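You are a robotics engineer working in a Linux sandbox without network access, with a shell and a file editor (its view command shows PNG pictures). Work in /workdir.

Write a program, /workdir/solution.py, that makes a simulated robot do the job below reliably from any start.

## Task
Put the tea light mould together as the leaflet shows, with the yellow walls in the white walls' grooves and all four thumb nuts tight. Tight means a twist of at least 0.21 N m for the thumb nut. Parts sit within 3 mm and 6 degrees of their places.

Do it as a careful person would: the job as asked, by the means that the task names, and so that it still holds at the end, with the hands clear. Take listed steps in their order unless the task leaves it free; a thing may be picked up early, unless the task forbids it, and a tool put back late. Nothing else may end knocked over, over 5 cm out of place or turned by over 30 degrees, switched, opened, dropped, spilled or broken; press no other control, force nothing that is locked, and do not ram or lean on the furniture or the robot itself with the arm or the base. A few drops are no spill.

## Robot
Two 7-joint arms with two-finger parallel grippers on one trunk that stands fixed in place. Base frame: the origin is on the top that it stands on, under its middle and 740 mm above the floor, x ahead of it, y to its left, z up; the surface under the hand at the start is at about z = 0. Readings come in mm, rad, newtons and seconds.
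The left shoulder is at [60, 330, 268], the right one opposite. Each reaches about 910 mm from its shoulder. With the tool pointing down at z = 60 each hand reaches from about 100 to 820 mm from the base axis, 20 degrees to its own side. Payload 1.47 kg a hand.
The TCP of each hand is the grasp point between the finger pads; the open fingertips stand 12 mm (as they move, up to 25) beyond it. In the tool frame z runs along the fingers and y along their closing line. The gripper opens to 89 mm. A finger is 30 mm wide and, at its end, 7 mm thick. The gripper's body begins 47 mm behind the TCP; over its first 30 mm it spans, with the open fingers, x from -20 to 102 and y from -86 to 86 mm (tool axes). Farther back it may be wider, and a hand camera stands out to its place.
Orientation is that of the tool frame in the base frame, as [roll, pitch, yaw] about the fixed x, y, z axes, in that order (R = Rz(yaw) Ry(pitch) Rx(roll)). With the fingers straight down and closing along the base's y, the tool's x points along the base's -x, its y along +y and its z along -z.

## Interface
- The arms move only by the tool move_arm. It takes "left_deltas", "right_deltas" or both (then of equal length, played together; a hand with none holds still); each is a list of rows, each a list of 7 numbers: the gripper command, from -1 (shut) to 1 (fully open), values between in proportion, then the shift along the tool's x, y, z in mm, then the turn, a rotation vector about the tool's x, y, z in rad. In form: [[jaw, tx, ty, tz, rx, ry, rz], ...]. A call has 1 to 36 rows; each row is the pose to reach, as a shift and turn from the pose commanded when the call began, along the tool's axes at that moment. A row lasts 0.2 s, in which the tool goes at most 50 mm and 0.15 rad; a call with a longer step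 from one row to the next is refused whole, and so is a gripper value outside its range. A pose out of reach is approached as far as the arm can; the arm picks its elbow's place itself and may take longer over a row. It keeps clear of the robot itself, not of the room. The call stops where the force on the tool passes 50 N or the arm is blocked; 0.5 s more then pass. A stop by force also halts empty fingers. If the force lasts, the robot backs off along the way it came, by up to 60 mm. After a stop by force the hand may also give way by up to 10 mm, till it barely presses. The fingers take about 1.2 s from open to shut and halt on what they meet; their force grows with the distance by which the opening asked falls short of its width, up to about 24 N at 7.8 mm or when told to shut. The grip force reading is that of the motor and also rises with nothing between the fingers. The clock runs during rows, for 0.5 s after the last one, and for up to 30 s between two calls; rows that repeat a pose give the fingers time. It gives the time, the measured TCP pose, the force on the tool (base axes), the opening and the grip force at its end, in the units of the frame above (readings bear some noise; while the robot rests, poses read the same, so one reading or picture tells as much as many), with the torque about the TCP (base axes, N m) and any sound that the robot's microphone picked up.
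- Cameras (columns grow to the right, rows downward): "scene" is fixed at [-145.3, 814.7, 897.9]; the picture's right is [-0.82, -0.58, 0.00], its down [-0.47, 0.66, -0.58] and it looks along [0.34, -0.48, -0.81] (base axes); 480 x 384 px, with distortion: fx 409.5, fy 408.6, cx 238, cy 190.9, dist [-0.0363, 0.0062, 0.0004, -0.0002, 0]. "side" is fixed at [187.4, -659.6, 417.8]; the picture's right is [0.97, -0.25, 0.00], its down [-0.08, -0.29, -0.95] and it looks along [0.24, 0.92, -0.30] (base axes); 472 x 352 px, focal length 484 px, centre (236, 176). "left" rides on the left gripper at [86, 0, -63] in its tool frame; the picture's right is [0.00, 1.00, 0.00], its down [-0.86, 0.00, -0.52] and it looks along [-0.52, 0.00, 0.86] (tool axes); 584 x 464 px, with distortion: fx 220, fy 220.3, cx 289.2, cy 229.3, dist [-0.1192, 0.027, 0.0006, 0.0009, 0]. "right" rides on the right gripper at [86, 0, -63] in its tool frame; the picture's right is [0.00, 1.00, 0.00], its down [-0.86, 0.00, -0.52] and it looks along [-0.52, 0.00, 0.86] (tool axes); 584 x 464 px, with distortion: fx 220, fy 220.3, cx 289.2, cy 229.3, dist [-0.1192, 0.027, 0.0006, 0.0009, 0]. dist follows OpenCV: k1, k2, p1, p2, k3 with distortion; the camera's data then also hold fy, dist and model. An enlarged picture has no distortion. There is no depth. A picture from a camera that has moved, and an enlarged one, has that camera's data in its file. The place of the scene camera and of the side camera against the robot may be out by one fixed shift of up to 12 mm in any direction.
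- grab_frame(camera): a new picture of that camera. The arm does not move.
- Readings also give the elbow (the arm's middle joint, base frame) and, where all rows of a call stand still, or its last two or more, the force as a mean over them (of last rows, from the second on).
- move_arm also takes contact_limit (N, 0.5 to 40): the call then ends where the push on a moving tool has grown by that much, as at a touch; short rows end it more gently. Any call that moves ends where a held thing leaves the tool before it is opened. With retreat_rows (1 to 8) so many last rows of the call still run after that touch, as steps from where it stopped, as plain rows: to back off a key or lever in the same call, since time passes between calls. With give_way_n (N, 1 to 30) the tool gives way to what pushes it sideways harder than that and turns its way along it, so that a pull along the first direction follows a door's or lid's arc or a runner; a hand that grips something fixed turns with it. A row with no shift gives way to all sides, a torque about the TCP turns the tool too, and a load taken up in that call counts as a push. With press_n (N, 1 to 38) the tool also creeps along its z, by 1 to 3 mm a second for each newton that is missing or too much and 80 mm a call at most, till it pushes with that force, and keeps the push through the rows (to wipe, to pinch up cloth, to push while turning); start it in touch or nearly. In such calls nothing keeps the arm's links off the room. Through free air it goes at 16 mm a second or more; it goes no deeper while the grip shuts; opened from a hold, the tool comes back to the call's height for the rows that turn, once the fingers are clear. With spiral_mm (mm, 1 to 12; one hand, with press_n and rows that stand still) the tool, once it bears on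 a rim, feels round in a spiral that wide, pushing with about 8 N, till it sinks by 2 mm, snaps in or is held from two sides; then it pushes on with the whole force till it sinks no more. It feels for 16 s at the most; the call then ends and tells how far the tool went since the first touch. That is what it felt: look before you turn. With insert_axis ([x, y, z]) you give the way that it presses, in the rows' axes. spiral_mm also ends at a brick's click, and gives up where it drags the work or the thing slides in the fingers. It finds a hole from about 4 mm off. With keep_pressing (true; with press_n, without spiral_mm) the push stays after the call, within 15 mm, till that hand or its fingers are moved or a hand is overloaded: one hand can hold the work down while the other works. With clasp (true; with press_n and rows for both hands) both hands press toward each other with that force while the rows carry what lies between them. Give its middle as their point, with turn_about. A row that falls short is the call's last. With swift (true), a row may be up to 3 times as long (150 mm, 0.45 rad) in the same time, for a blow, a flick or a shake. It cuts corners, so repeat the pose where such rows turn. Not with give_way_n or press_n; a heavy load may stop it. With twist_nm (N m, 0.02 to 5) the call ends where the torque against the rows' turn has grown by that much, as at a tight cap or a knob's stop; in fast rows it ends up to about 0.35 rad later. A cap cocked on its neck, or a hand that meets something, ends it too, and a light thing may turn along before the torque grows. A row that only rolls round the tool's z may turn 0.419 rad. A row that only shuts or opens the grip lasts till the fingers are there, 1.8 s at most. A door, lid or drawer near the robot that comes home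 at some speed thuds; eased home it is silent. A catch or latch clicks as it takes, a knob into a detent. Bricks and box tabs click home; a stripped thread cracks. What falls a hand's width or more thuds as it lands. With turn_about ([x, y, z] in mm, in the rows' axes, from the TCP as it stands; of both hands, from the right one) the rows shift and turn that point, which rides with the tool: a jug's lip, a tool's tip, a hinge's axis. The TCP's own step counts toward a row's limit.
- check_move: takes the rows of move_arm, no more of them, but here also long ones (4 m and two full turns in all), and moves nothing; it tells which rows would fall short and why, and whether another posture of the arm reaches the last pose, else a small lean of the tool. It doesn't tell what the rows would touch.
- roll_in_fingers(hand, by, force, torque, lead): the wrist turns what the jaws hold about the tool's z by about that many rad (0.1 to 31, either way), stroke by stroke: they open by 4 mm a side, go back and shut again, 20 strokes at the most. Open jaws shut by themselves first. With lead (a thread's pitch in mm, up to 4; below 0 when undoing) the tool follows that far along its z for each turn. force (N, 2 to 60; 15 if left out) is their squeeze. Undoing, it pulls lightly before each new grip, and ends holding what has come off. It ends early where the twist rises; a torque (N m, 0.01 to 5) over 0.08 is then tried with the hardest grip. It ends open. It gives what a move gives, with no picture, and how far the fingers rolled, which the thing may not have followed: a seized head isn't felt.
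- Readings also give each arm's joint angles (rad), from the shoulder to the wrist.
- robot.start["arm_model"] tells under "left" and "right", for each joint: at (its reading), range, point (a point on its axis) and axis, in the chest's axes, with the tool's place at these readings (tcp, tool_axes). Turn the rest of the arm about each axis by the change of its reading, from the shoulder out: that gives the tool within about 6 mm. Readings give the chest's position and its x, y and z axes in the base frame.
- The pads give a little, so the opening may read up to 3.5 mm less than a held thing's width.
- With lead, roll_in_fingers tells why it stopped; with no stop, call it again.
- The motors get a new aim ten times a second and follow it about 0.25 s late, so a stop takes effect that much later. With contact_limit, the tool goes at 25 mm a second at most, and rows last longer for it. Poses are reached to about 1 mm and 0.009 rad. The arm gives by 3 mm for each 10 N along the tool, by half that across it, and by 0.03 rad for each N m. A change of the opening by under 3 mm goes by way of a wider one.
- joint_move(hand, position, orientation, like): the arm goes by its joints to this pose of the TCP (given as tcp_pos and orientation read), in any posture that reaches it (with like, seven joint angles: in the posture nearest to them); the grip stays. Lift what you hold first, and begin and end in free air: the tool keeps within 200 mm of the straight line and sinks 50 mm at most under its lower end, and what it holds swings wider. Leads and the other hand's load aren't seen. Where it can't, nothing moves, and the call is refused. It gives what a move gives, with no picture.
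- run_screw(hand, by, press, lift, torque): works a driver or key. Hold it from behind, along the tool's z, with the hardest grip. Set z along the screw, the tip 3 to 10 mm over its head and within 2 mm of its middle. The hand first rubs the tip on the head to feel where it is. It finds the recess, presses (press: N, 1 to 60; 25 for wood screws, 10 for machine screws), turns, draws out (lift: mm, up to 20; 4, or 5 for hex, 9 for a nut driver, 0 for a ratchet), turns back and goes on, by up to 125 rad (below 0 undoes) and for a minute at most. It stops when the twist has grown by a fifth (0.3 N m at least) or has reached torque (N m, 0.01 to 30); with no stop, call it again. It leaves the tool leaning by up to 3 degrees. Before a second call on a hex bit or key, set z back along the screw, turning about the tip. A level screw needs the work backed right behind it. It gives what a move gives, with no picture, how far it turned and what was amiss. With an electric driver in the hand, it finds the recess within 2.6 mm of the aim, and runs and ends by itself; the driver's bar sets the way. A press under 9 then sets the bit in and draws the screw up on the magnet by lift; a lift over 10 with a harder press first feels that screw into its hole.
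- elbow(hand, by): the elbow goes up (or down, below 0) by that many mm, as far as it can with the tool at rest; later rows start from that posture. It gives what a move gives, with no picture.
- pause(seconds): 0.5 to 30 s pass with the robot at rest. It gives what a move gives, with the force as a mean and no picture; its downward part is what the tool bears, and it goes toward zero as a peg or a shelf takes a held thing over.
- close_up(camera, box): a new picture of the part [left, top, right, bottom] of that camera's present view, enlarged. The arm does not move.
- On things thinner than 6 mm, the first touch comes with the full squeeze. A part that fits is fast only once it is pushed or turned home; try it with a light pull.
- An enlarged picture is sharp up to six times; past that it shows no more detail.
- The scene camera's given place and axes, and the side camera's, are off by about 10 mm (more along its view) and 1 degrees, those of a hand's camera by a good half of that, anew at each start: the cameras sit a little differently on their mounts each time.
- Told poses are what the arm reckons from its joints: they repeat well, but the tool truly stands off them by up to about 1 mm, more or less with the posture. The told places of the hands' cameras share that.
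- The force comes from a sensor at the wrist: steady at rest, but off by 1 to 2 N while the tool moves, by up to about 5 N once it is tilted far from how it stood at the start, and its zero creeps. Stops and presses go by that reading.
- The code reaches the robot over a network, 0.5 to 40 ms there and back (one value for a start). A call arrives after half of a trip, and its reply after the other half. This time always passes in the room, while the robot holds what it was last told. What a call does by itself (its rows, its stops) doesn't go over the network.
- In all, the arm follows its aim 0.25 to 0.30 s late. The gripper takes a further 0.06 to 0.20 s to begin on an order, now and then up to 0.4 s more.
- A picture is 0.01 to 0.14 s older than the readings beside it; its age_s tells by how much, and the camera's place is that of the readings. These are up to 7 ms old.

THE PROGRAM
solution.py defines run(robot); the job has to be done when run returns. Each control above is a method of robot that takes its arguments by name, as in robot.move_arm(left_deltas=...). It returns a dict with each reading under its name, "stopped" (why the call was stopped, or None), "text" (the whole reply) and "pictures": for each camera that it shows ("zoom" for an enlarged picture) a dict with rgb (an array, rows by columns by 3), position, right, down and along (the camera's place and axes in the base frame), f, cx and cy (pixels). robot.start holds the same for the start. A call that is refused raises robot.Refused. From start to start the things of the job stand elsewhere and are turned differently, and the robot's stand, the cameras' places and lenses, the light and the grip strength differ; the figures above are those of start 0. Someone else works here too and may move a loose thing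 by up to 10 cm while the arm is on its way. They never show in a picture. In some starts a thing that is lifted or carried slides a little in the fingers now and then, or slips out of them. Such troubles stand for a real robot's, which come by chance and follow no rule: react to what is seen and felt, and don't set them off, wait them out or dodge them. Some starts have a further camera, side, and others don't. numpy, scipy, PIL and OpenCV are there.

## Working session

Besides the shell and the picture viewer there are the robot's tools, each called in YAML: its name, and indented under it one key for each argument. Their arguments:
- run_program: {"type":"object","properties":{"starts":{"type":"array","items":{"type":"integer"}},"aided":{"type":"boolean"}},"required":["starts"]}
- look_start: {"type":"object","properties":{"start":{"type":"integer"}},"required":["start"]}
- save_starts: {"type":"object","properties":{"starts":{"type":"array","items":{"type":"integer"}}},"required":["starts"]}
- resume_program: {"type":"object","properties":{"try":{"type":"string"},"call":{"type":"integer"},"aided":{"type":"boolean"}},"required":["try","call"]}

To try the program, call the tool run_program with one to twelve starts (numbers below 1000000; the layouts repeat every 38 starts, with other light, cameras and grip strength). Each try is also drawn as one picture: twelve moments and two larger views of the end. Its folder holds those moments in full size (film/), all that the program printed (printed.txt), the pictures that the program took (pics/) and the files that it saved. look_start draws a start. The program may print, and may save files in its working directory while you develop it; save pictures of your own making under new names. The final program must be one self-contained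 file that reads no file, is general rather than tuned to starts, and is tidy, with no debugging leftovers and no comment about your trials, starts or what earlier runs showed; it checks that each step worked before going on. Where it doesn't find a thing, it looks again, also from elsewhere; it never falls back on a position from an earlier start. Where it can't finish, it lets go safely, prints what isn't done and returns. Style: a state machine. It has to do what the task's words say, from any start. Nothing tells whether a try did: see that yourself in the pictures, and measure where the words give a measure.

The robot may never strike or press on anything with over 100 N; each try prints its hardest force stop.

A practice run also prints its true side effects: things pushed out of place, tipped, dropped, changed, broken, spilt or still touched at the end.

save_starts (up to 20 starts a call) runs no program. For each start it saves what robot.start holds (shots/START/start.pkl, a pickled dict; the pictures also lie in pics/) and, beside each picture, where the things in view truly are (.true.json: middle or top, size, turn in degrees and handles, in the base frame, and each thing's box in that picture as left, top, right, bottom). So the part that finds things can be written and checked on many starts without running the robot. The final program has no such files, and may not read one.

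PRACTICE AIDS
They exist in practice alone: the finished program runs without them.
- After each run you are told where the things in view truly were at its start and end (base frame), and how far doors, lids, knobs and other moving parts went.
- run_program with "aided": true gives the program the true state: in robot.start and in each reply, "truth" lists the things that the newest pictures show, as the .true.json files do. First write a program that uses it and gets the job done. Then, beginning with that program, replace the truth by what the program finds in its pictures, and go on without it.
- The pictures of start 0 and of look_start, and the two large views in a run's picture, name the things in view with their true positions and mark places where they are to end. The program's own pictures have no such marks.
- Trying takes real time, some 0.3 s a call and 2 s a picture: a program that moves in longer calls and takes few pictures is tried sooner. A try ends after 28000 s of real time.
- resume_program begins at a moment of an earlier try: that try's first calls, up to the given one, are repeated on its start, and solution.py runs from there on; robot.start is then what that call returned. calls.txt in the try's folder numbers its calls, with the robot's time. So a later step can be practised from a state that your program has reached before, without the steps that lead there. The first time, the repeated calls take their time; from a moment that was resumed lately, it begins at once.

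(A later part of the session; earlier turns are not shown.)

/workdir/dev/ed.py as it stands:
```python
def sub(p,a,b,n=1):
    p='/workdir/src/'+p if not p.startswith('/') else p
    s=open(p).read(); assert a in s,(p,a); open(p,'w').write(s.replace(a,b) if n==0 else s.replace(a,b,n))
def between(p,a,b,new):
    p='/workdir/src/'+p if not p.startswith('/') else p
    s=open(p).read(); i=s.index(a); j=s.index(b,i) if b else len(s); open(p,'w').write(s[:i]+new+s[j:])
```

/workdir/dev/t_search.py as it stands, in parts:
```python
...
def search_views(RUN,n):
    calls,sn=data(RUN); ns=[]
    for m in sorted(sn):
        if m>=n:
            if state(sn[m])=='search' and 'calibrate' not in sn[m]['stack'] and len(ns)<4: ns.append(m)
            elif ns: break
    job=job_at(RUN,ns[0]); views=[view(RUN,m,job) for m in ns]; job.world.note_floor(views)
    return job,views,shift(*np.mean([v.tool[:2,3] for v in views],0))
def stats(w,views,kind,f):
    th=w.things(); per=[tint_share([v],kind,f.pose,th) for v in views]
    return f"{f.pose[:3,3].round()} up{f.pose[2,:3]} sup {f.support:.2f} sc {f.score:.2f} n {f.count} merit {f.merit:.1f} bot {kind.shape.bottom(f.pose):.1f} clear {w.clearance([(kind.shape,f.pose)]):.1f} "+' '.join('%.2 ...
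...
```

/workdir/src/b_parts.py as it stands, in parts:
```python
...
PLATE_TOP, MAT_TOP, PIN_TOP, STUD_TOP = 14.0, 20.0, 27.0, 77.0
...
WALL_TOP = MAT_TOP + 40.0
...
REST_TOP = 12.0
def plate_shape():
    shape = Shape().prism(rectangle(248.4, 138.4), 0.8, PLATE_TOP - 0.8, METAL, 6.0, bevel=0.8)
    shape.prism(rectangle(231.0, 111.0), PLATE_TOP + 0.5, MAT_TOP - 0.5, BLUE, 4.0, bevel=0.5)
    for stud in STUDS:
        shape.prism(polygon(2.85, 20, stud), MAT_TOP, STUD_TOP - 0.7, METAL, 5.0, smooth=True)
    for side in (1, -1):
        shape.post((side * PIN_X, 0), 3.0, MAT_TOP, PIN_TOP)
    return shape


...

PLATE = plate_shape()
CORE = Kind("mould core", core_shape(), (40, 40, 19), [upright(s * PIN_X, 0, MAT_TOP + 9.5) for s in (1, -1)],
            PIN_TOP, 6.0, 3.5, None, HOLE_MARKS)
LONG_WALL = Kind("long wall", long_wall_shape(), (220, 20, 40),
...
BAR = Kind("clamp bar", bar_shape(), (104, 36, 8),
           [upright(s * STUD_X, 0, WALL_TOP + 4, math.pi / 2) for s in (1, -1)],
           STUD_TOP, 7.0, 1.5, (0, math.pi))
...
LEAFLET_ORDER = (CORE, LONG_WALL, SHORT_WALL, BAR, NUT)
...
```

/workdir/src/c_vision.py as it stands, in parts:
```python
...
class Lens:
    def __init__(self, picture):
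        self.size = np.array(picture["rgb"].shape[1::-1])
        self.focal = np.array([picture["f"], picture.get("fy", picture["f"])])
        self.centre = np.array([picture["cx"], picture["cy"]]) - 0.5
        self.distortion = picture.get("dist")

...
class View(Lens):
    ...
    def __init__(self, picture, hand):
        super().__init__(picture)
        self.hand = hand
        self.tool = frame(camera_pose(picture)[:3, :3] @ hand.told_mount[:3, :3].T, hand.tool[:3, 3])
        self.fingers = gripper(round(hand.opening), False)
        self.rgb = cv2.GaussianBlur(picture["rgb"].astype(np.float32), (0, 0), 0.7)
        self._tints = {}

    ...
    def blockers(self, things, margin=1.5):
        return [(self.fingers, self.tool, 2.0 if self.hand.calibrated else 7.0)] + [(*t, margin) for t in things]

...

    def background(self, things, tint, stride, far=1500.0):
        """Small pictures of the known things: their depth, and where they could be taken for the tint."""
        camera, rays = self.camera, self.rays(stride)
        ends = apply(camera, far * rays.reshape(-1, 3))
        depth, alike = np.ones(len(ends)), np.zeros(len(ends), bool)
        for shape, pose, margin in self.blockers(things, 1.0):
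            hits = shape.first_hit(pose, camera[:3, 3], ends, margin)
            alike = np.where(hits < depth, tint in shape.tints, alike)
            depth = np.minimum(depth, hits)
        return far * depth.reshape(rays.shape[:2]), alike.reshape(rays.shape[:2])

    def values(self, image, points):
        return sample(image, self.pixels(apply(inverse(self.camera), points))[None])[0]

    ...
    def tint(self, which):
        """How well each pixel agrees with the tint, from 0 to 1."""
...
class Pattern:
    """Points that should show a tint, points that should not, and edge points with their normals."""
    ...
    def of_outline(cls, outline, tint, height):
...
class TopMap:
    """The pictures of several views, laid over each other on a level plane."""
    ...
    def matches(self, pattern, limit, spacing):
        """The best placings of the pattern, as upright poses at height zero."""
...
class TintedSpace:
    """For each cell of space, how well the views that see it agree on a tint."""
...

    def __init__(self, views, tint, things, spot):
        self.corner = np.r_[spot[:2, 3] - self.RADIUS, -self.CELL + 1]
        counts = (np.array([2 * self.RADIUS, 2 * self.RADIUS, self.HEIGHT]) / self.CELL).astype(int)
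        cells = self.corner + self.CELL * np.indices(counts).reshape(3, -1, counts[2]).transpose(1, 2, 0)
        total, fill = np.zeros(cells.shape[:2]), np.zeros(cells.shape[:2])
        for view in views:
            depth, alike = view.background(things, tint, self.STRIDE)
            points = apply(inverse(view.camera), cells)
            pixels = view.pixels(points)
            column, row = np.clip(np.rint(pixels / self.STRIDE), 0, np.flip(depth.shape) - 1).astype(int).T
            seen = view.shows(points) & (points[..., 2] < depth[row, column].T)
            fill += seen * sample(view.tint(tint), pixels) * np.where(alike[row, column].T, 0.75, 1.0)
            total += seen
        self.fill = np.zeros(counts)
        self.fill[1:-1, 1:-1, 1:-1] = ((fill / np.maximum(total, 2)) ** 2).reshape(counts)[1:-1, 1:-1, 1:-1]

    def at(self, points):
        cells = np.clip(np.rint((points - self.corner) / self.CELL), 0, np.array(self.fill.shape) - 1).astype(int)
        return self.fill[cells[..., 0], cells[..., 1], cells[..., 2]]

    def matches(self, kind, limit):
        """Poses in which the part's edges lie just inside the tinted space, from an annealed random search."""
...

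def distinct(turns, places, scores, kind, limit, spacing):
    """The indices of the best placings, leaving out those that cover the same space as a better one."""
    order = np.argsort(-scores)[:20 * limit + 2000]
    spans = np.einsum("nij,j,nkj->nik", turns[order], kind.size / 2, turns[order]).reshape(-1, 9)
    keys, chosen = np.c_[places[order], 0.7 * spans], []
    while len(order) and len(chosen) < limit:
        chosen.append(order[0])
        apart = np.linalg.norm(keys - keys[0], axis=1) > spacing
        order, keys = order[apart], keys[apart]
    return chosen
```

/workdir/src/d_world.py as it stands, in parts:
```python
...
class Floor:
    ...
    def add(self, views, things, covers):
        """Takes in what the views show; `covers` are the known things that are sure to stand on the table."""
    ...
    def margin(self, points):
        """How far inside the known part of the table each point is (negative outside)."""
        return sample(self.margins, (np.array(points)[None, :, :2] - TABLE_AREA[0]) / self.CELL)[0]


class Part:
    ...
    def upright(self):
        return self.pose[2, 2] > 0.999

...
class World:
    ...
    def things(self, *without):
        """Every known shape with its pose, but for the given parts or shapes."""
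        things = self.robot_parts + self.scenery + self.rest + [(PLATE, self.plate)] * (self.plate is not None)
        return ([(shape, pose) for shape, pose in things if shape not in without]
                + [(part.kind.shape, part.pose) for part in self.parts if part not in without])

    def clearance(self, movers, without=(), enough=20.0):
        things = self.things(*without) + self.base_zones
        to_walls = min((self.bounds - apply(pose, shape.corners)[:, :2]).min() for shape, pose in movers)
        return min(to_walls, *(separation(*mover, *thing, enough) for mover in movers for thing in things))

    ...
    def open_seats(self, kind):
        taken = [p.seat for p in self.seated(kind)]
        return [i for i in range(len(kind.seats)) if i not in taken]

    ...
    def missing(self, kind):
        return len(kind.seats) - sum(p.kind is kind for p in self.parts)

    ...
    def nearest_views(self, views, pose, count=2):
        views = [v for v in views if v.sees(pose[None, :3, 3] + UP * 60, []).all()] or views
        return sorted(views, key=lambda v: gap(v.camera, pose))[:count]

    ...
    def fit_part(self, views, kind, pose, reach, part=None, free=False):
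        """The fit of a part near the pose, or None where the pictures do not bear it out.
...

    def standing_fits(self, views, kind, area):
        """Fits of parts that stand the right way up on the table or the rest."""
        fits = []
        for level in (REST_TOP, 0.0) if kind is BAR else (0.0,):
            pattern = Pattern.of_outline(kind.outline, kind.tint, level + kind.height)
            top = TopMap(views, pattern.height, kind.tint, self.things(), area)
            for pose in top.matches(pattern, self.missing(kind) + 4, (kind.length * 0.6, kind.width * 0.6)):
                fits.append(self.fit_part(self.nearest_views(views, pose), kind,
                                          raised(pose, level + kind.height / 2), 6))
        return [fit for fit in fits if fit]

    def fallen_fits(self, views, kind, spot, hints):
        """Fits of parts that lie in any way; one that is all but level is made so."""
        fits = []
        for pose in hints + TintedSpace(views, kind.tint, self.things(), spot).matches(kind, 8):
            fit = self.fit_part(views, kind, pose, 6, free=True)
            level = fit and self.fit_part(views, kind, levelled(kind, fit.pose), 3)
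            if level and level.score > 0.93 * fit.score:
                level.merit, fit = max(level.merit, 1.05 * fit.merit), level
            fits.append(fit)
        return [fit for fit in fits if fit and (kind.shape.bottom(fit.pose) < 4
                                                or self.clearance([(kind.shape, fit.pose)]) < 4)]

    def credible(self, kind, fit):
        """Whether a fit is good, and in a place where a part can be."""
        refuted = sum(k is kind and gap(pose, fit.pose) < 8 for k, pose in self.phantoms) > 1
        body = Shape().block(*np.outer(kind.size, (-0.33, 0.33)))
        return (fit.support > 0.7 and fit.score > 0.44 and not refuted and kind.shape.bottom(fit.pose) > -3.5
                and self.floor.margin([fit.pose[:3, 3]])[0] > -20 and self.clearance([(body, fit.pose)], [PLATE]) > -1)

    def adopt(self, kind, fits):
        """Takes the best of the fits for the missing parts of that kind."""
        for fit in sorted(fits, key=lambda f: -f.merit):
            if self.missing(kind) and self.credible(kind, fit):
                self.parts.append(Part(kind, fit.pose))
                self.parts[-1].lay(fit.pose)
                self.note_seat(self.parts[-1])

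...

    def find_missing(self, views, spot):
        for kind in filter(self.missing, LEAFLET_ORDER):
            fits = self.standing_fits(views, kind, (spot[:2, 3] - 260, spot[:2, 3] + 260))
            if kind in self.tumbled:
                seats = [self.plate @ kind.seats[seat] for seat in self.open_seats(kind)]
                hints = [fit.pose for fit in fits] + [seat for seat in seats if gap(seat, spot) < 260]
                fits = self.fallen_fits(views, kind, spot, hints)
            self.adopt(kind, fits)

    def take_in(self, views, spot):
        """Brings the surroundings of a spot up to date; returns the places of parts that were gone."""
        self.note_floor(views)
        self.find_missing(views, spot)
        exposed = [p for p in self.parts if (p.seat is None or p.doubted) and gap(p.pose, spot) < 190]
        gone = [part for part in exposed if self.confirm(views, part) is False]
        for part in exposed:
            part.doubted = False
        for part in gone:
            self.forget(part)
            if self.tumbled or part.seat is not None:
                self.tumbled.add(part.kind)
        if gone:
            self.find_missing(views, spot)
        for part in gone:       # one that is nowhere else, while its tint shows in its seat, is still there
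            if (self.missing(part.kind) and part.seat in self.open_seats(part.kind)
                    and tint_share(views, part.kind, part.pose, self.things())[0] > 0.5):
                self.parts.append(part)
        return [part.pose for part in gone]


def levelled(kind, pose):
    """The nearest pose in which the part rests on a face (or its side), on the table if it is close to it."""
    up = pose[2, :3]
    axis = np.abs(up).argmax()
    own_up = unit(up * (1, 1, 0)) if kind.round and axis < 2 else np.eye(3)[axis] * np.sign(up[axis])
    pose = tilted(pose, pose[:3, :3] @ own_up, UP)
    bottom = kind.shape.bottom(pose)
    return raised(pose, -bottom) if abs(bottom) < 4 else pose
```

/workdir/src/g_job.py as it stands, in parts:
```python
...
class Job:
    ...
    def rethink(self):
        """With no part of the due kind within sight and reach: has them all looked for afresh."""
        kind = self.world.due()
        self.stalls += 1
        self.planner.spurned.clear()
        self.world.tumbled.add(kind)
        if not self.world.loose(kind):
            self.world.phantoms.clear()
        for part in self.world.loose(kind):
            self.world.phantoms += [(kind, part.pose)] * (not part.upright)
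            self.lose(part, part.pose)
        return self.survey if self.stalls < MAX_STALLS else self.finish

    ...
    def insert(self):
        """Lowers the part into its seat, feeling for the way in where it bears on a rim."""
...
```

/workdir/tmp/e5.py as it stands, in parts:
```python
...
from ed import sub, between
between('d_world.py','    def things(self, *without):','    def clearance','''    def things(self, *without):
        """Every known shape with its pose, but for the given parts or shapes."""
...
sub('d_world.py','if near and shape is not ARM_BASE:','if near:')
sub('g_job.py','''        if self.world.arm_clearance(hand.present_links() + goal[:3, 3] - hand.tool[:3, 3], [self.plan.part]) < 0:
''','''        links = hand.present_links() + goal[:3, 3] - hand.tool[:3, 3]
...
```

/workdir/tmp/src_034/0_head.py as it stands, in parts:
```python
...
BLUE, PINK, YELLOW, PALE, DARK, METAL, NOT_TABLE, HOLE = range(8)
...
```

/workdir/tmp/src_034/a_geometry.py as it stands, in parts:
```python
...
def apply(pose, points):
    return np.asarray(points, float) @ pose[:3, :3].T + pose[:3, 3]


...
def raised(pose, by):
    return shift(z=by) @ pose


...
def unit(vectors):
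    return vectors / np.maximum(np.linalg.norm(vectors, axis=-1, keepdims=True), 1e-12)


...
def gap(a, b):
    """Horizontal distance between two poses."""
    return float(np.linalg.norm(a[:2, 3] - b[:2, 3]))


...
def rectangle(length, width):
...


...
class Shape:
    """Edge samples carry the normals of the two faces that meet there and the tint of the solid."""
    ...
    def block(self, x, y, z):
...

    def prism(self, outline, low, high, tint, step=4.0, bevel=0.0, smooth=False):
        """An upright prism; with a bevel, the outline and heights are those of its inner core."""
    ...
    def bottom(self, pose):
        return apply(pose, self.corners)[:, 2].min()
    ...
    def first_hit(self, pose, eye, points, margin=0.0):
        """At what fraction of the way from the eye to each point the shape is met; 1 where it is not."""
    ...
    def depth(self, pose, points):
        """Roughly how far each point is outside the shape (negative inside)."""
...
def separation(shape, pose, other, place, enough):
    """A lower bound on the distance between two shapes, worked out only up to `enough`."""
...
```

View /workdir/tmp/a.png

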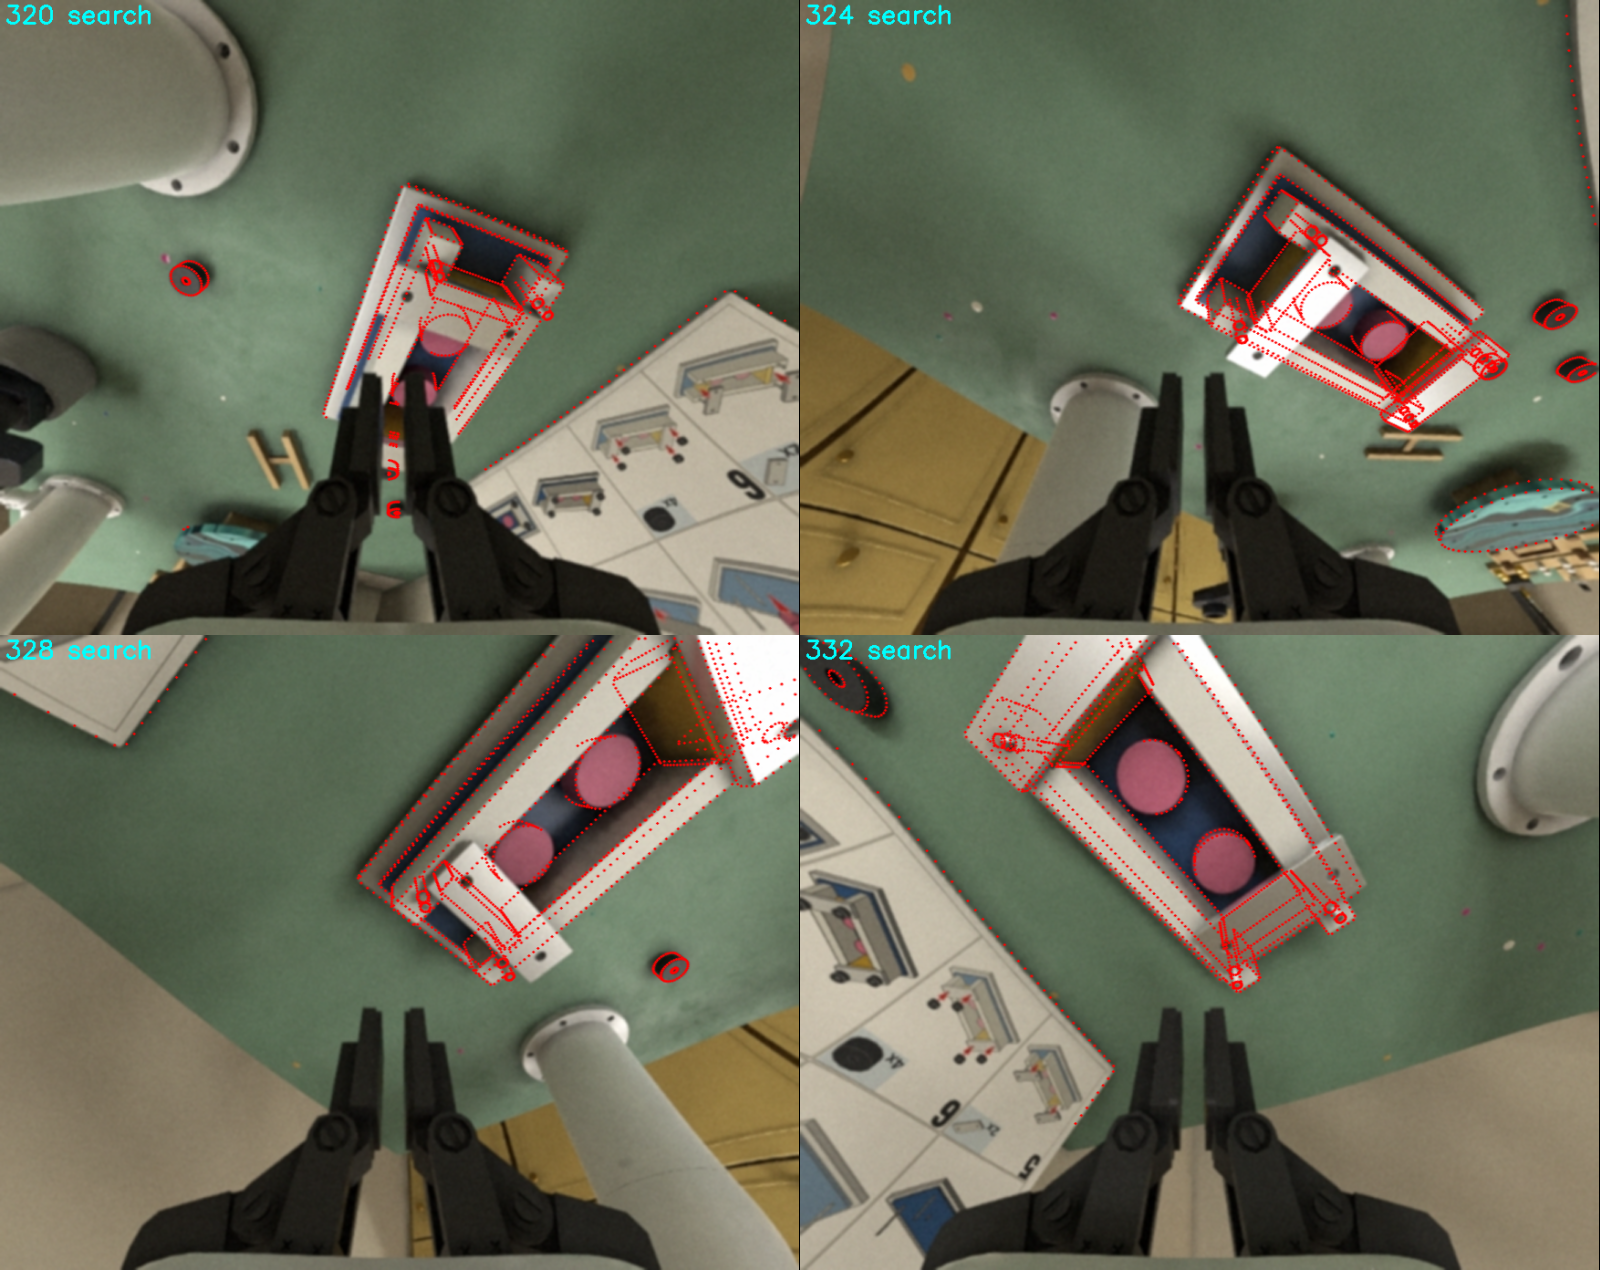

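```bash
cd /workdir; python3 dev/t_search.py 035:43:315 035:43:348:BAR; sed -n 185,262p src/c_vision.py
```

```text
035:43:315 clamp bar 4 [300. 361.]
  standing [358. 355.  16.] up[0. 0. 1.] sup 0.79 sc 0.47 n 62 merit 3.7 bot 12.0 clear -2.4 0.97/0.0 1.00/0.2 0.86/0.2 0.00/0.0
  standing [296. 197.  16.] up[0. 0. 1.] sup 0.91 sc 0.88 n 22 merit 4.1 bot 12.0 clear -2.6 1.00/0.1 0.00/0.0 0.00/0.0 1.00/0.1
  standing [394. 224.  16.] up[0. 0. 1.] sup 0.68 sc 0.61 n 66 merit 5.0 bot 12.0 clear -2.5 0.00/0.0 1.00/0.2 1.00/0.1 0.00/0.0
  standing [545. 170.  16.] up[0. 0. 1.] sup 0.66 sc 0.57 n 58 merit 4.4 bot 12.0 clear -16.0 1.00/0.3 0.00/0.0 0.00/0.0 1.00/0.5
035:43:348:BAR clamp bar 4 [313. 196.]
  standing [298. 193.  16.] up[0. 0. 1.] sup 0.96 sc 0.62 n 26 merit 3.2 bot 12.0 clear -2.8 1.00/0.2 0.00/0.0 1.00/0.0 1.00/0.2
  standing [543. 121.  16.] up[0. 0. 1.] sup 0.65 sc 0.51 n 124 merit 5.7 bot 12.0 clear -14.0 1.00/0.5 0.00/0.0 1.00/0.3 1.00/0.4
  standing [395. 220.  16.] up[0. 0. 1.] sup 0.93 sc 0.67 n 83 merit 6.1 bot 12.0 clear -2.8 0.00/0.0 1.00/0.2 0.98/0.1 1.00/0.0
  standing [358. 354.  16.] up[0. 0. 1.] sup 1.00 sc 0.77 n 81 merit 6.9 bot 12.0 clear -2.8 0.00/0.0 0.97/0.2 0.99/0.2 0.00/0.0
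  standing [551. 119.   4.] up[0. 0. 1.] sup 0.64 sc 0.28 n 61 merit 2.2 bot 0.0 clear -8.0 0.86/0.1 0.00/0.0 0.86/0.1 1.00/0.1
  standing [550. 431.   4.] up[0. 0. 1.] sup 0.67 sc 0.16 n 15 merit 0.6 bot 0.0 clear -8.0 0.00/0.0 0.00/0.0 0.86/0.1 0.87/0.1

class Fit:
    """Finds the parameters with which `model(parameters, view)` -> (camera, pose) explains the edges.

    `spread` is how far each parameter is expected to be off, and `reach` how far (mm) an edge may be.
    """

    def __init__(self, views, shape, model, spread, reach, things=(), only=None, explore=True):
        self.spread = np.asarray(spread, float)
        self.parameters = np.zeros(len(spread))
        self.support, self.score, self.merit, self.count = 0.0, 0.0, 0.0, 0
        for stage in range(3):
            self.matches = [EdgeMatches(v, shape, *model(self.parameters, v), things, reach, only) for v in views]
            self.matches = [m for m in self.matches if m.count]
            if sum(m.count for m in self.matches) < 10:
                return
            self._improve(model, reach, explore and stage < 2 and reach > 1.5)
            reach = max(reach / 3, 1.0)

    def _improve(self, model, reach, explore):
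        offsets = np.vstack([m.offsets for m in self.matches])
        weights = np.vstack([m.weights for m in self.matches])
        finest = np.maximum(0.3, 0.7 / np.concatenate([m.scale for m in self.matches]))[:, None]
        probes = np.diag(self.spread) * 0.01
        slopes = np.array([np.concatenate([m.moved(*model(self.parameters + probe, m.view)) for m in self.matches])
                           for probe in probes]).T / 0.01
        start, step = self.parameters / self.spread, np.zeros(len(self.spread))

        def agreement(steps, width):
            misses = offsets - (steps @ slopes.T)[..., None]
            return weights * np.exp(-0.5 * (misses / np.maximum(width, finest)) ** 2), misses

        widths = [reach / 2, reach / 3, reach / 5, reach / 8]
        if explore:
            rng = np.random.default_rng(0)
            size = min(1.0, reach / np.abs(slopes).mean(axis=0).max() / 2)
            for shrink in (1.0, 0.5, 0.25):
                trials = step + size * shrink * np.vstack([0 * step, rng.normal(size=(300, len(step)))])
                scores = agreement(trials, reach * shrink / 5)[0].max(axis=2).mean(axis=1)
                step = trials[np.argmax(scores - 0.004 * np.sum((start + trials) ** 2, axis=1))]
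            widths = [reach / 10]
        rows = np.arange(len(offsets))
        for width in 2 * widths[:1] + widths + 4 * [0.0]:
            fits, misses = agreement(step, width)
            best = fits.argmax(axis=1)
            trust = fits[rows, best] / (1.5 * finest[:, 0]) ** 2
            normal = slopes.T @ (slopes * trust[:, None]) + np.eye(len(step))
            step = step + np.linalg.solve(normal, slopes.T @ (trust * misses[rows, best]) - start - step)
        self.parameters = self.parameters + step * self.spread
        found = agreement(step, 1.7 * finest)[0].max(axis=1)
        telling = np.concatenate([m.outline for m in self.matches])
        self.count, self.score = int(telling.sum()), float(found.mean())
        self.support = float(np.mean(found[telling] > 0.15)) if self.count else 0.0
        self.merit = self.score * math.sqrt(self.count)


def fit_pose(views, shape, pose, spread, reach, things=(), axes=None, only=None):
    """Refines a pose; `spread` is for shifts and turns about `axes` (the base's if left out)."""
    pivot = frame(None if axes is None else axes[:3, :3], pose[:3, 3])
    rest = inverse(pivot) @ pose
    fit = Fit(views, shape, lambda x, view: (view.camera, pivot @ nudge(x) @ rest), spread, reach, things, only)
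    fit.pose = pivot @ nudge(fit.parameters) @ rest
    return fit


def tint_share(views, kind, pose, things):
    """How much of the part's middle shows its tint, and how much of it is in sight at all."""
    middle = kind.edges[:, :3].mean(axis=0)
    inner = kind.edges[::max(1, len(kind.edges) // 40), :3] - middle
    points = apply(pose, middle + np.vstack([0.8 * inner, 0.6 * inner]))
    shares, sight = [], 0.0
    for view in views:
        seen = view.sees(points, things)
        if seen.any():
            shares.append(view.values(view.tint(kind.tint), points[seen]))
            sight = max(sight, seen.mean())
    return (float(np.concatenate(shares).mean()), sight) if shares else (0.0, 0.0)
```

```bash
cd /workdir; cat dev/t_fall.py | head -70; sed -n 105,251p src/a_geometry.py
```

```text
"""planner on fallen parts"""
from t_plan import *
def fallen(job,kind,rot,xy,yaw):
    w=job.world
    for k in LEAFLET_ORDER[:LEAFLET_ORDER.index(kind)]:
        for p in w.loose(k): p.seat=w.open_seats(k)[0]; p.on_plate=k.seats[p.seat]; p.pose=w.plate@p.on_plate; p.tight=True
    part=w.loose(kind)[0]
    pose=upright(*(part.pose[:2,3] if xy is None else xy),0,yaw_of(part.pose)+yaw)@rot; part.lay(raised(pose,-kind.shape.bottom(pose)))
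    return part
H=math.pi/2
for s in map(int,sys.argv[1:]):
  for kind,rot in ((SHORT_WALL,turned(X_AXIS,H)),(LONG_WALL,turned(X_AXIS,H)),(CORE,turned(X_AXIS,H)),(CORE,turned(X_AXIS,2*H)),(NUT,turned(X_AXIS,H)),(NUT,turned(X_AXIS,2*H)),(BAR,turned(Y_AXIS,.2))):
    t0=time.time(); job=true_job(s); part=fallen(job,kind,rot,None,0)
    print(s,play(job,6,lambda:part.seat is not None),f'{time.time()-t0:.0f}s',flush=True)


class Shape:
    """Edge samples carry the normals of the two faces that meet there and the tint of the solid."""

    def __init__(self, *tints):
        self.tints = tints          # those for which the whole shape can be mistaken
        self.solids = []
        self.corners = np.zeros((0, 3))
        self._samples = []
        self._hulls = []

    def edge(self, a, b, face1, face2, tint, step, bevel=0.0, outline_only=False):
        a, b = np.asarray(a, float), np.asarray(b, float)
        count = max(1, int(round(np.linalg.norm(b - a) / step)))
        for part in (np.arange(count) + 0.5) / count:
            self._samples.append([*(a + (b - a) * part), *unit(b - a), *face1, *face2,
                                  tint, bevel, outline_only])

    def solid(self, points):
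        points = np.asarray(points, float)
        self._hulls.append(ConvexHull(points))
        self.solids.append(np.unique(self._hulls[-1].equations.round(5), axis=0))
        self.corners = np.vstack([self.corners, points])
        return self

    def post(self, centre, radius, low, high):
        return self.solid([[*p, z] for p in polygon(radius * 1.03, 12, centre) for z in (low, high)])

    def block(self, x, y, z):
        return self.solid(list(itertools.product(x, y, z)))

    def prism(self, outline, low, high, tint, step=4.0, bevel=0.0, smooth=False):
        """An upright prism; with a bevel, the outline and heights are those of its inner core."""
        outline = np.asarray(outline, float)
        ahead = np.roll(outline, -1, axis=0)
        along = unit(ahead - outline)
        sides = np.c_[along[:, 1], -along[:, 0], np.zeros(len(outline))]
        for i, (a, b) in enumerate(zip(outline, ahead)):
            self.edge([*a, high], [*b, high], UP, sides[i], tint, step, bevel)
            self.edge([*a, low], [*b, low], -UP, sides[i], tint, step, bevel)
            if np.cross(sides[i - 1], sides[i])[2] > 0:
                self.edge([*a, low], [*a, high], sides[i - 1], sides[i], tint, step, bevel, smooth)
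        outer = outline + bevel * (sides + np.roll(sides, 1, axis=0))[:, :2]
        return self.solid([[*p, z] for p in outer for z in (low - bevel, high + bevel)])

    def hole(self, centre, radius, height, facing=1):
        for way in polygon(1.0, 16):
            point, along = np.r_[centre + radius * way, height], np.array([-way[1], way[0], 0])
            self.edge(point - 0.01 * along, point + 0.01 * along, facing * UP, np.r_[-way, 0], HOLE, 1.0)
        return self

    def add(self, other, pose):
        for hull in other._hulls:
            self.solid(apply(pose, hull.points))
        vectors = other.samples[:, :12].reshape(-1, 4, 3) @ pose[:3, :3].T
        vectors[:, 0] += pose[:3, 3]
        self._samples += np.c_[vectors.reshape(-1, 12), other.samples[:, 12:]].tolist()
        return self

    def bottom(self, pose):
        return apply(pose, self.corners)[:, 2].min()

    def samples(self):
        return np.array(self._samples, float)

    def skin(self):
        """Points along the edges of the solids, for measuring clearances."""
        points = [self.corners]
        for hull in self._hulls:
            for face, beside in enumerate(hull.neighbors):
                for k, other in enumerate(beside):
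                    if other > face and hull.equations[face, :3] @ hull.equations[other, :3] < 0.999:
                        a, b = hull.points[np.delete(hull.simplices[face], k)]
                        points.append(np.linspace(a, b, 2 + int(np.linalg.norm(b - a) / 7))[1:-1])
        return np.vstack(points)

    def ball(self):
        middle = (self.corners.min(axis=0) + self.corners.max(axis=0)) / 2
        return middle, np.linalg.norm(self.corners - middle, axis=1).max()

    def first_hit(self, pose, eye, points, margin=0.0):
        """At what fraction of the way from the eye to each point the shape is met; 1 where it is not."""
        back = inverse(pose)
        start, rays = apply(back, eye), apply(back, points) - apply(back, eye)
        middle, radius = self.ball
        near = np.linalg.norm(np.cross(unit(rays), middle - start), axis=1) < radius + 2 * abs(margin)
        rays, hits = rays[near], np.ones(len(rays))
        for planes in self.solids if len(rays) else ():
            room = margin - planes[:, 3] - planes[:, :3] @ start
            rate = rays @ planes[:, :3].T
            with np.errstate(divide="ignore", invalid="ignore"):
                crossing = room / rate
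            enter = np.maximum(np.where(rate < 0, crossing, 0.0).max(axis=1), 0.0)
            leave = np.where(rate >= 0, crossing, 1.0).min(axis=1)
            hits[near] = np.minimum(hits[near], np.where(enter < leave, enter, 1.0))
        return hits

    def hides(self, pose, eye, points, margin=0.0):
        return self.first_hit(pose, eye, points, margin) < 1

    def depth(self, pose, points):
        """Roughly how far each point is outside the shape (negative inside)."""
        local = apply(inverse(pose), points)
        return np.min([(local @ p[:, :3].T + p[:, 3]).max(axis=1) for p in self.solids], axis=0)

    def visible_edges(self, pose, eye, others=()):
        """Edge points, tangents and outward normals (own frame), tints, and which are outlines."""
        table = self.samples
        own_eye = apply(inverse(pose), eye)
        sight = unit(own_eye - table[:, 0:3])
        front1 = np.sum(sight * table[:, 6:9], axis=1)
        front2 = np.sum(sight * table[:, 9:12], axis=1)
        outline = (front1 > 0) != (front2 > 0)
        crease = (front1 > 0.08) & (front2 > 0.08) & (table[:, 14] == 0)
        rim = table[:, 12] == HOLE
        keep = np.where(rim, front1 > 0.2, outline | crease)
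        table, sight, outline, rim = table[keep], sight[keep], outline[keep], rim[keep]
        middle = unit(table[:, 6:9] + table[:, 9:12])
        across = unit(np.cross(table[:, 3:6], sight))
        across *= np.where(np.sum(across * middle, axis=1) < 0, -1.0, 1.0)[:, None]
        outward = np.where(rim[:, None], table[:, 9:12], np.where(outline[:, None], across, middle))
        points = table[:, 0:3] + outward * table[:, 13:14]
        clear = np.where(rim[:, None], table[:, 6:9], outward) * (0.3 + 0.5 * table[:, 13:14])
        seen = ~self.hides(np.eye(4), own_eye, points + clear)
        for shape, place, margin in others:
            seen &= ~shape.hides(place, eye, apply(pose, points), margin)
        tints = table[:, 12].astype(int)
        return points[seen], table[seen, 3:6], outward[seen], tints[seen], (outline | rim)[seen]


def separation(shape, pose, other, place, enough):
    """A lower bound on the distance between two shapes, worked out only up to `enough`."""
    nearest = enough
    for (one, at), (two, to) in itertools.permutations([(shape, pose), (other, place)]):
        middle, radius = two.ball
        if np.linalg.norm(apply(to, middle) - apply(at, one.ball[0])) > radius + one.ball[1] + enough:
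            break
        points = apply(inverse(to) @ at, one.skin)
        inside = (points > two.corners.min(axis=0) - enough) & (points < two.corners.max(axis=0) + enough)
        points = points[inside.all(axis=1)]
        if len(points):
            nearest = min(nearest, two.depth(np.eye(4), points).min())
    return nearest
```

```bash
cd /workdir; cat > tmp/t1.py <<'E'
import sys; sys.path.insert(0,'/workdir/dev')
from t_search import *
job,views,spot=search_views('035:43',315); w=job.world; kind=BAR; w.tumbled.add(BAR)
true=upright(299,337,64,math.radians(-76+90))
f=w.fit_part(views,kind,true,6,free=True); print('true',f and stats(w,views,kind,f))
t0=time.time(); sp=TintedSpace(views,kind.tint,w.things(),spot); print(time.time()-t0)
edges=kind.edges; outward=unit(edges[:,6:9]+edges[:,9:12]); inner,outer=edges[:,:3]-2*outward,edges[:,:3]+4.5*outward
r=lambda p:(round(sp.at(apply(p,inner)).mean(),2),round(sp.at(apply(p,outer)).mean(),2))
print('true rate',r(f.pose), (sp.fill>0.4).sum())
for p in sp.matches(kind,8): print(p[:3,3].round(),p[2,:3].round(2),r(p))
print(time.time()-t0)
im=np.hstack([sp.fill[:,:,k] for k in (3,7,12,18,22,26)]); cv2.imwrite('tmp/a.png',cv2.resize((im*255).astype(np.uint8),None,fx=2,fy=2,interpolation=0))
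E
python3 tmp/t1.py
```

```text
true [298. 337.  64.] up[0. 0. 1.] sup 0.93 sc 0.65 n 459 merit 14.0 bot 60.3 clear -0.2 1.00/0.8 1.00/0.8 1.00/0.8 0.99/0.8
2.1860408782958984
true rate (np.float64(0.59), np.float64(0.21)) 83379
[261. 284.  32.] [-0.02  0.96 -0.27] (np.float64(0.78), np.float64(0.14))
[264. 276.  33.] [-0.01  0.98 -0.19] (np.float64(0.74), np.float64(0.14))
4.42024040222168
```

View /workdir/tmp/a.png

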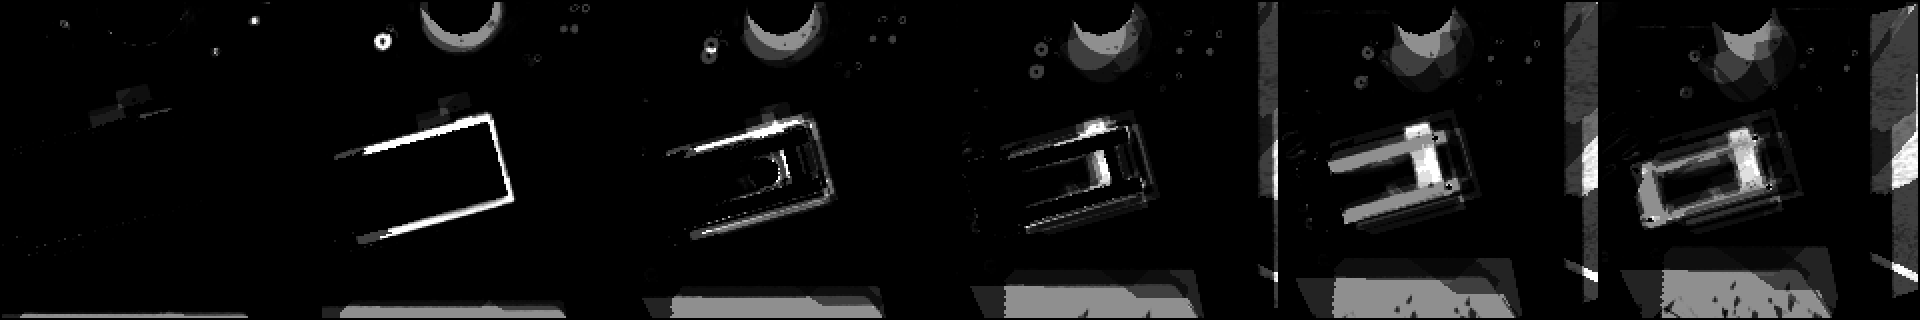

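```bash
cd /workdir; python3 - <<'E'
import sys; sys.path.insert(0,'dev')
from ed import *
sub('b_parts.py','shape = Shape().prism(rectangle(248.4, 138.4)','shape = Shape(METAL, PALE).prism(rectangle(248.4, 138.4)')
sub('b_parts.py','''PLATE = plate_shape()
''','''PLATE = plate_shape()
PLATE_BODY = Shape().block((-116, 116), (-56, 56), (0, MAT_TOP))     # without the studs and pins that go into parts
''')
sub('c_vision.py','(points[..., 2] < depth[row, column].T)','(points[..., 2] < depth[row, column].T + self.CELL)')
between('d_world.py','    def standing_fits','    def fallen_fits','''    def standing_fits(self, views, kind, area, levels=None):
        """Fits of parts that stand the right way up at those levels, or else on the table or the rest."""
        fits = []
        for level in levels or [REST_TOP] * (kind is BAR) + [0.0]:
            pattern = Pattern.of_outline(kind.outline, kind.tint, level + kind.height)
            top = TopMap(views, pattern.height, kind.tint, self.things(), area)
            for pose in top.matches(pattern, self.missing(kind) + 4, (kind.length * 0.6, kind.width * 0.6)):
                fits.append(self.fit_part(self.nearest_views(views, pose), kind,
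                                          raised(pose, level + kind.height / 2), 6))
        return [fit for fit in fits if fit]

''')
between('d_world.py','    def credible','    def adopt','''    def credible(self, kind, fit):
        """Whether a fit is good, and in a place where a part can be."""
        refuted = sum(k is kind and gap(pose, fit.pose) < 8 for k, pose in self.phantoms) > 1
        body = Shape().block(*np.outer(kind.size, (-0.33, 0.33)))
        room = min(self.clearance([(body, fit.pose)], [PLATE]), separation(body, fit.pose, PLATE_BODY, self.plate, 1))
        return (fit.support > 0.7 and fit.score > 0.44 and not refuted and kind.shape.bottom(fit.pose) > -3.5
                and self.floor.margin([fit.pose[:3, 3]])[0] > -20 and room > -1)

''')
between('d_world.py','    def find_missing','    def take_in','''    def find_missing(self, views, spot):
        for kind in filter(self.missing, LEAFLET_ORDER):
            fits = self.standing_fits(views, kind, square_round(spot, 260))
            if kind in self.tumbled:
                if gap(self.plate, spot) < 260 and kind.tint in PLATE.tints:    # too like the mould to stand out
                    fits += self.standing_fits(views, kind, square_round(self.plate, 190), (WALL_TOP, STUD_TOP))
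                seats = [self.plate @ kind.seats[seat] for seat in self.open_seats(kind)]
                hints = [fit.pose for fit in fits] + [seat for seat in seats if gap(seat, spot) < 260]
                fits = self.fallen_fits(views, kind, spot, hints)
            self.adopt(kind, fits)

''')
sub('d_world.py','''def levelled(kind, pose):''','''def square_round(pose, half):
    return pose[:2, 3] - half, pose[:2, 3] + half


def levelled(kind, pose):''')
sub('g_job.py','self.world.phantoms += [(kind, part.pose)] * (not part.upright)','self.world.phantoms += [(kind, part.pose)] * (not part.upright or self.stalls > 1)')
E
cat dev/S.py; python3 tmp/t1.py; python3 dev/t_search.py 035:43:315 035:43:348:BAR | grep any;  ls -d runs/*/snap.pkl | wc -l;  ls runs/*/snap.pkl | cut -d/ -f2 | cut -d_ -f1 | uniq -c | tr '\n' ' '
```

```text
"""loads src/*.py as one module"""
import glob
for _f in sorted(glob.glob('/workdir/src/*.py')):
    exec(compile(open(_f).read(),_f,'exec'),globals())
NAMES={'mould core':CORE,'long mould wall':LONG_WALL,'short mould wall':SHORT_WALL,'clamp bar':BAR,'thumb nut':NUT}
def true_pose(t):
    k=NAMES.get(t['name']); yaw=math.radians(t['yaw'])
    if k in (SHORT_WALL,BAR): yaw+=math.pi/2
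    z=t['foot_top_z'][0]+k.height/2 if k else 0
    return upright(t['centre'][0],t['centre'][1],z,yaw)
def draw(view,items,k=1.5,hidden=()):
    im=cv2.resize(np.ascontiguousarray(np.clip(view.rgb,0,255).astype(np.uint8)[:,:,::-1]),None,fx=k,fy=k,interpolation=cv2.INTER_CUBIC)
    cam=view.camera
    for shape,pose,col in items:
        if len(shape._samples): pts=shape.visible_edges(pose,cam[:3,3],view.blockers(hidden))[0]
        else: pts=shape.skin
        q=apply(inverse(cam)@pose,pts); q=q[view.shows(q)]
        for u,v in (view.pixels(q)+.5)*k-.5: cv2.circle(im,(int(round(u*16)),int(round(v*16))),14,col,-1,cv2.LINE_AA,4)
    return im
np.set_printoptions(precision=2,suppress=True,linewidth=170)
true [298. 337.  64.] up[0. 0. 1.] sup 0.93 sc 0.65 n 459 merit 14.0 bot 60.3 clear -0.2 1.00/0.8 1.00/0.8 1.00/0.8 0.99/0.8
3.0951693058013916
true rate (np.float64(0.64), np.float64(0.2)) 84118
[312. 579.  87.] [-0.65  0.23 -0.73] (np.float64(0.74), np.float64(0.18))
[288. 579.  80.] [0.24 0.27 0.93] (np.float64(0.73), np.float64(0.26))
[308. 579.  84.] [-0.51  0.32 -0.8 ] (np.float64(0.79), np.float64(0.28))
[304. 578.  85.] [-0.4   0.26 -0.88] (np.float64(0.72), np.float64(0.28))
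5.228790521621704
68
      6 014      12 016      12 020      12 027      12 032       1 033       1 034      12 035 
```

```bash
cd /workdir; python3 - <<'E'
import sys; sys.path.insert(0,'dev')
from ed import *
between('c_vision.py','    def background','    def values','''    def background(self, things, floor, tint, stride, far=1500.0):
        """Small pictures of what is known: its depth, and where it could be taken for the tint."""
        camera, rays = self.camera, self.rays(stride)
        ends = apply(camera, far * rays.reshape(-1, 3))
        ground = camera[:3, 3] + (ends - camera[:3, 3]) * camera[2, 3] / np.maximum(camera[2, 3] - ends[:, 2:], 1.0)
        depth, alike = np.ones(len(ends)), (floor.margin(ground) < -40) & (tint in (PALE, METAL))
        for shape, pose, margin in self.blockers(things, 1.0):
            hits = shape.first_hit(pose, camera[:3, 3], ends, margin)
            alike = np.where(hits < depth, tint in shape.tints, alike)
            depth = np.minimum(depth, hits)
        return far * depth.reshape(rays.shape[:2]), alike.reshape(rays.shape[:2])

''')
sub('c_vision.py','def __init__(self, views, tint, things, spot):','def __init__(self, views, tint, things, floor, spot):')
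sub('c_vision.py','view.background(things, tint, self.STRIDE)','view.background(things, floor, tint, self.STRIDE)')
between('c_vision.py','def distinct',None,'''def distinct(turns, places, scores, kind, limit, spacing):
    """The indices of the best placings, but for those that are like a better one or among too many better ones."""
    order = np.argsort(-scores)[:20 * limit + 2000]
    spans = np.einsum("nij,j,nkj->nik", turns[order], kind.size / 2, turns[order]).reshape(-1, 9)
    keys, chosen = np.c_[places[order], 0.7 * spans], []
    crowd = np.zeros(len(order))
    while len(order) and len(chosen) < limit:
        chosen.append(order[0])
        crowd += np.linalg.norm(keys[:, :3] - keys[0, :3], axis=1) < 20 + kind.length / 3
        apart = (np.linalg.norm(keys - keys[0], axis=1) > spacing) & (crowd < max(limit / 5, 5))
        order, keys, crowd = order[apart], keys[apart], crowd[apart]
    return chosen
''')
sub('d_world.py','TintedSpace(views, kind.tint, self.things(), spot).matches(kind, 8)','TintedSpace(views, kind.tint, self.things(), self.floor, spot).matches(kind, 14)')
E
grep -n "^def sample" -A12 src/*.py; sed -i 's/w.things(),spot)/w.things(),w.floor,spot)/; s/matches(kind,8)/matches(kind,14)/' tmp/t1.py; python3 tmp/t1.py; python3 dev/t_search.py 035:43:315 035:43:348:BAR | grep any
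```

```text
src/c_vision.py:54:def sample(image, pixels):
src/c_vision.py-55-    pixels = np.clip(pixels, -1e4, 1e4).astype(np.float32)
src/c_vision.py-56-    return cv2.remap(image, pixels[..., 0], pixels[..., 1], cv2.INTER_LINEAR, borderMode=cv2.BORDER_REPLICATE)
src/c_vision.py-57-
src/c_vision.py-58-
src/c_vision.py-59-class View(Lens):
src/c_vision.py-60-    """A picture from a hand's camera, with the pose and opening of that hand."""
src/c_vision.py-61-
src/c_vision.py-62-    def __init__(self, picture, hand):
src/c_vision.py-63-        super().__init__(picture)
src/c_vision.py-64-        self.hand = hand
src/c_vision.py-65-        self.tool = frame(camera_pose(picture)[:3, :3] @ hand.told_mount[:3, :3].T, hand.tool[:3, 3])
src/c_vision.py-66-        self.fingers = gripper(round(hand.opening), False)
true [298. 337.  64.] up[0. 0. 1.] sup 0.93 sc 0.65 n 459 merit 14.0 bot 60.3 clear -0.2 1.00/0.8 1.00/0.8 1.00/0.8 0.99/0.8Traceback (most recent call last):
  File "/workdir/tmp/t1.py", line 6, in <module>
    t0=time.time(); sp=TintedSpace(views,kind.tint,w.things(),w.floor,spot); print(time.time()-t0)
                       ~~~~~~~~~~~^^^^^^^^^^^^^^^^^^^^^^^^^^^^^^^^^^^^^^^^^
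  File "/workdir/src/c_vision.py", line 386, in __init__
    depth, alike = view.background(things, floor, tint, self.STRIDE)
                   ~~~~~~~~~~~~~~~^^^^^^^^^^^^^^^^^^^^^^^^^^^^^^^^^^
  File "/workdir/src/c_vision.py", line 89, in background
    depth, alike = np.ones(len(ends)), (floor.margin(ground) < -40) & (tint in (PALE, METAL))
                                        ~~~~~~~~~~~~^^^^^^^^
  File "/workdir/src/d_world.py", line 42, in margin
    return sample(self.margins, (np.array(points)[None, :, :2] - TABLE_AREA[0]) / self.CELL)[0]
           ~~~~~~^^^^^^^^^^^^^^^^^^^^^^^^^^^^^^^^^^^^^^^^^^^^^^^^^^^^^^^^^^^^^^^^^^^^^^^^^^^
  File "/workdir/src/c_vision.py", line 56, in sample
    return cv2.remap(image, pixels[..., 0], pixels[..., 1], cv2.INTER_LINEAR, borderMode=cv2.BORDER_REPLICATE)
           ~~~~~~~~~^^^^^^^^^^^^^^^^^^^^^^^^^^^^^^^^^^^^^^^^^^^^^^^^^^^^^^^^^^^^^^^^^^^^^^^^^^^^^^^^^^^^^^^^^^
cv2.error: OpenCV(4.12.0) /io/opencv/modules/imgproc/src/imgwarp.cpp:1713: error: (-215:Assertion failed) dst.cols < SHRT_MAX && dst.rows < SHRT_MAX && src.cols < SHRT_MAX && src.rows < SHRT_MAX in function 'remap'

Traceback (most recent call last):
  File "/workdir/dev/t_search.py", line 25, in <module>
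    for f in sorted(w.fallen_fits(views,kind,spot,[]),key=lambda f:-f.merit):
                    ~~~~~~~~~~~~~^^^^^^^^^^^^^^^^^^^^
  File "/workdir/src/d_world.py", line 291, in fallen_fits
    for pose in hints + TintedSpace(views, kind.tint, self.things(), self.floor, spot).matches(kind, 14):
                        ~~~~~~~~~~~^^^^^^^^^^^^^^^^^^^^^^^^^^^^^^^^^^^^^^^^^^^^^^^^^^^
  File "/workdir/src/c_vision.py", line 386, in __init__
    depth, alike = view.background(things, floor, tint, self.STRIDE)
                   ~~~~~~~~~~~~~~~^^^^^^^^^^^^^^^^^^^^^^^^^^^^^^^^^^
  File "/workdir/src/c_vision.py", line 89, in background
    depth, alike = np.ones(len(ends)), (floor.margin(ground) < -40) & (tint in (PALE, METAL))
                                        ~~~~~~~~~~~~^^^^^^^^
  File "/workdir/src/d_world.py", line 42, in margin
    return sample(self.margins, (np.array(points)[None, :, :2] - TABLE_AREA[0]) / self.CELL)[0]
           ~~~~~~^^^^^^^^^^^^^^^^^^^^^^^^^^^^^^^^^^^^^^^^^^^^^^^^^^^^^^^^^^^^^^^^^^^^^^^^^^^
  File "/workdir/src/c_vision.py", line 56, in sample
    return cv2.remap(image, pixels[..., 0], pixels[..., 1], cv2.INTER_LINEAR, borderMode=cv2.BORDER_REPLICATE)
           ~~~~~~~~~^^^^^^^^^^^^^^^^^^^^^^^^^^^^^^^^^^^^^^^^^^^^^^^^^^^^^^^^^^^^^^^^^^^^^^^^^^^^^^^^^^^^^^^^^^
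cv2.error: OpenCV(4.12.0) /io/opencv/modules/imgproc/src/imgwarp.cpp:1713: error: (-215:Assertion failed) dst.cols < SHRT_MAX && dst.rows < SHRT_MAX && src.cols < SHRT_MAX && src.rows < SHRT_MAX in function 'remap'
```

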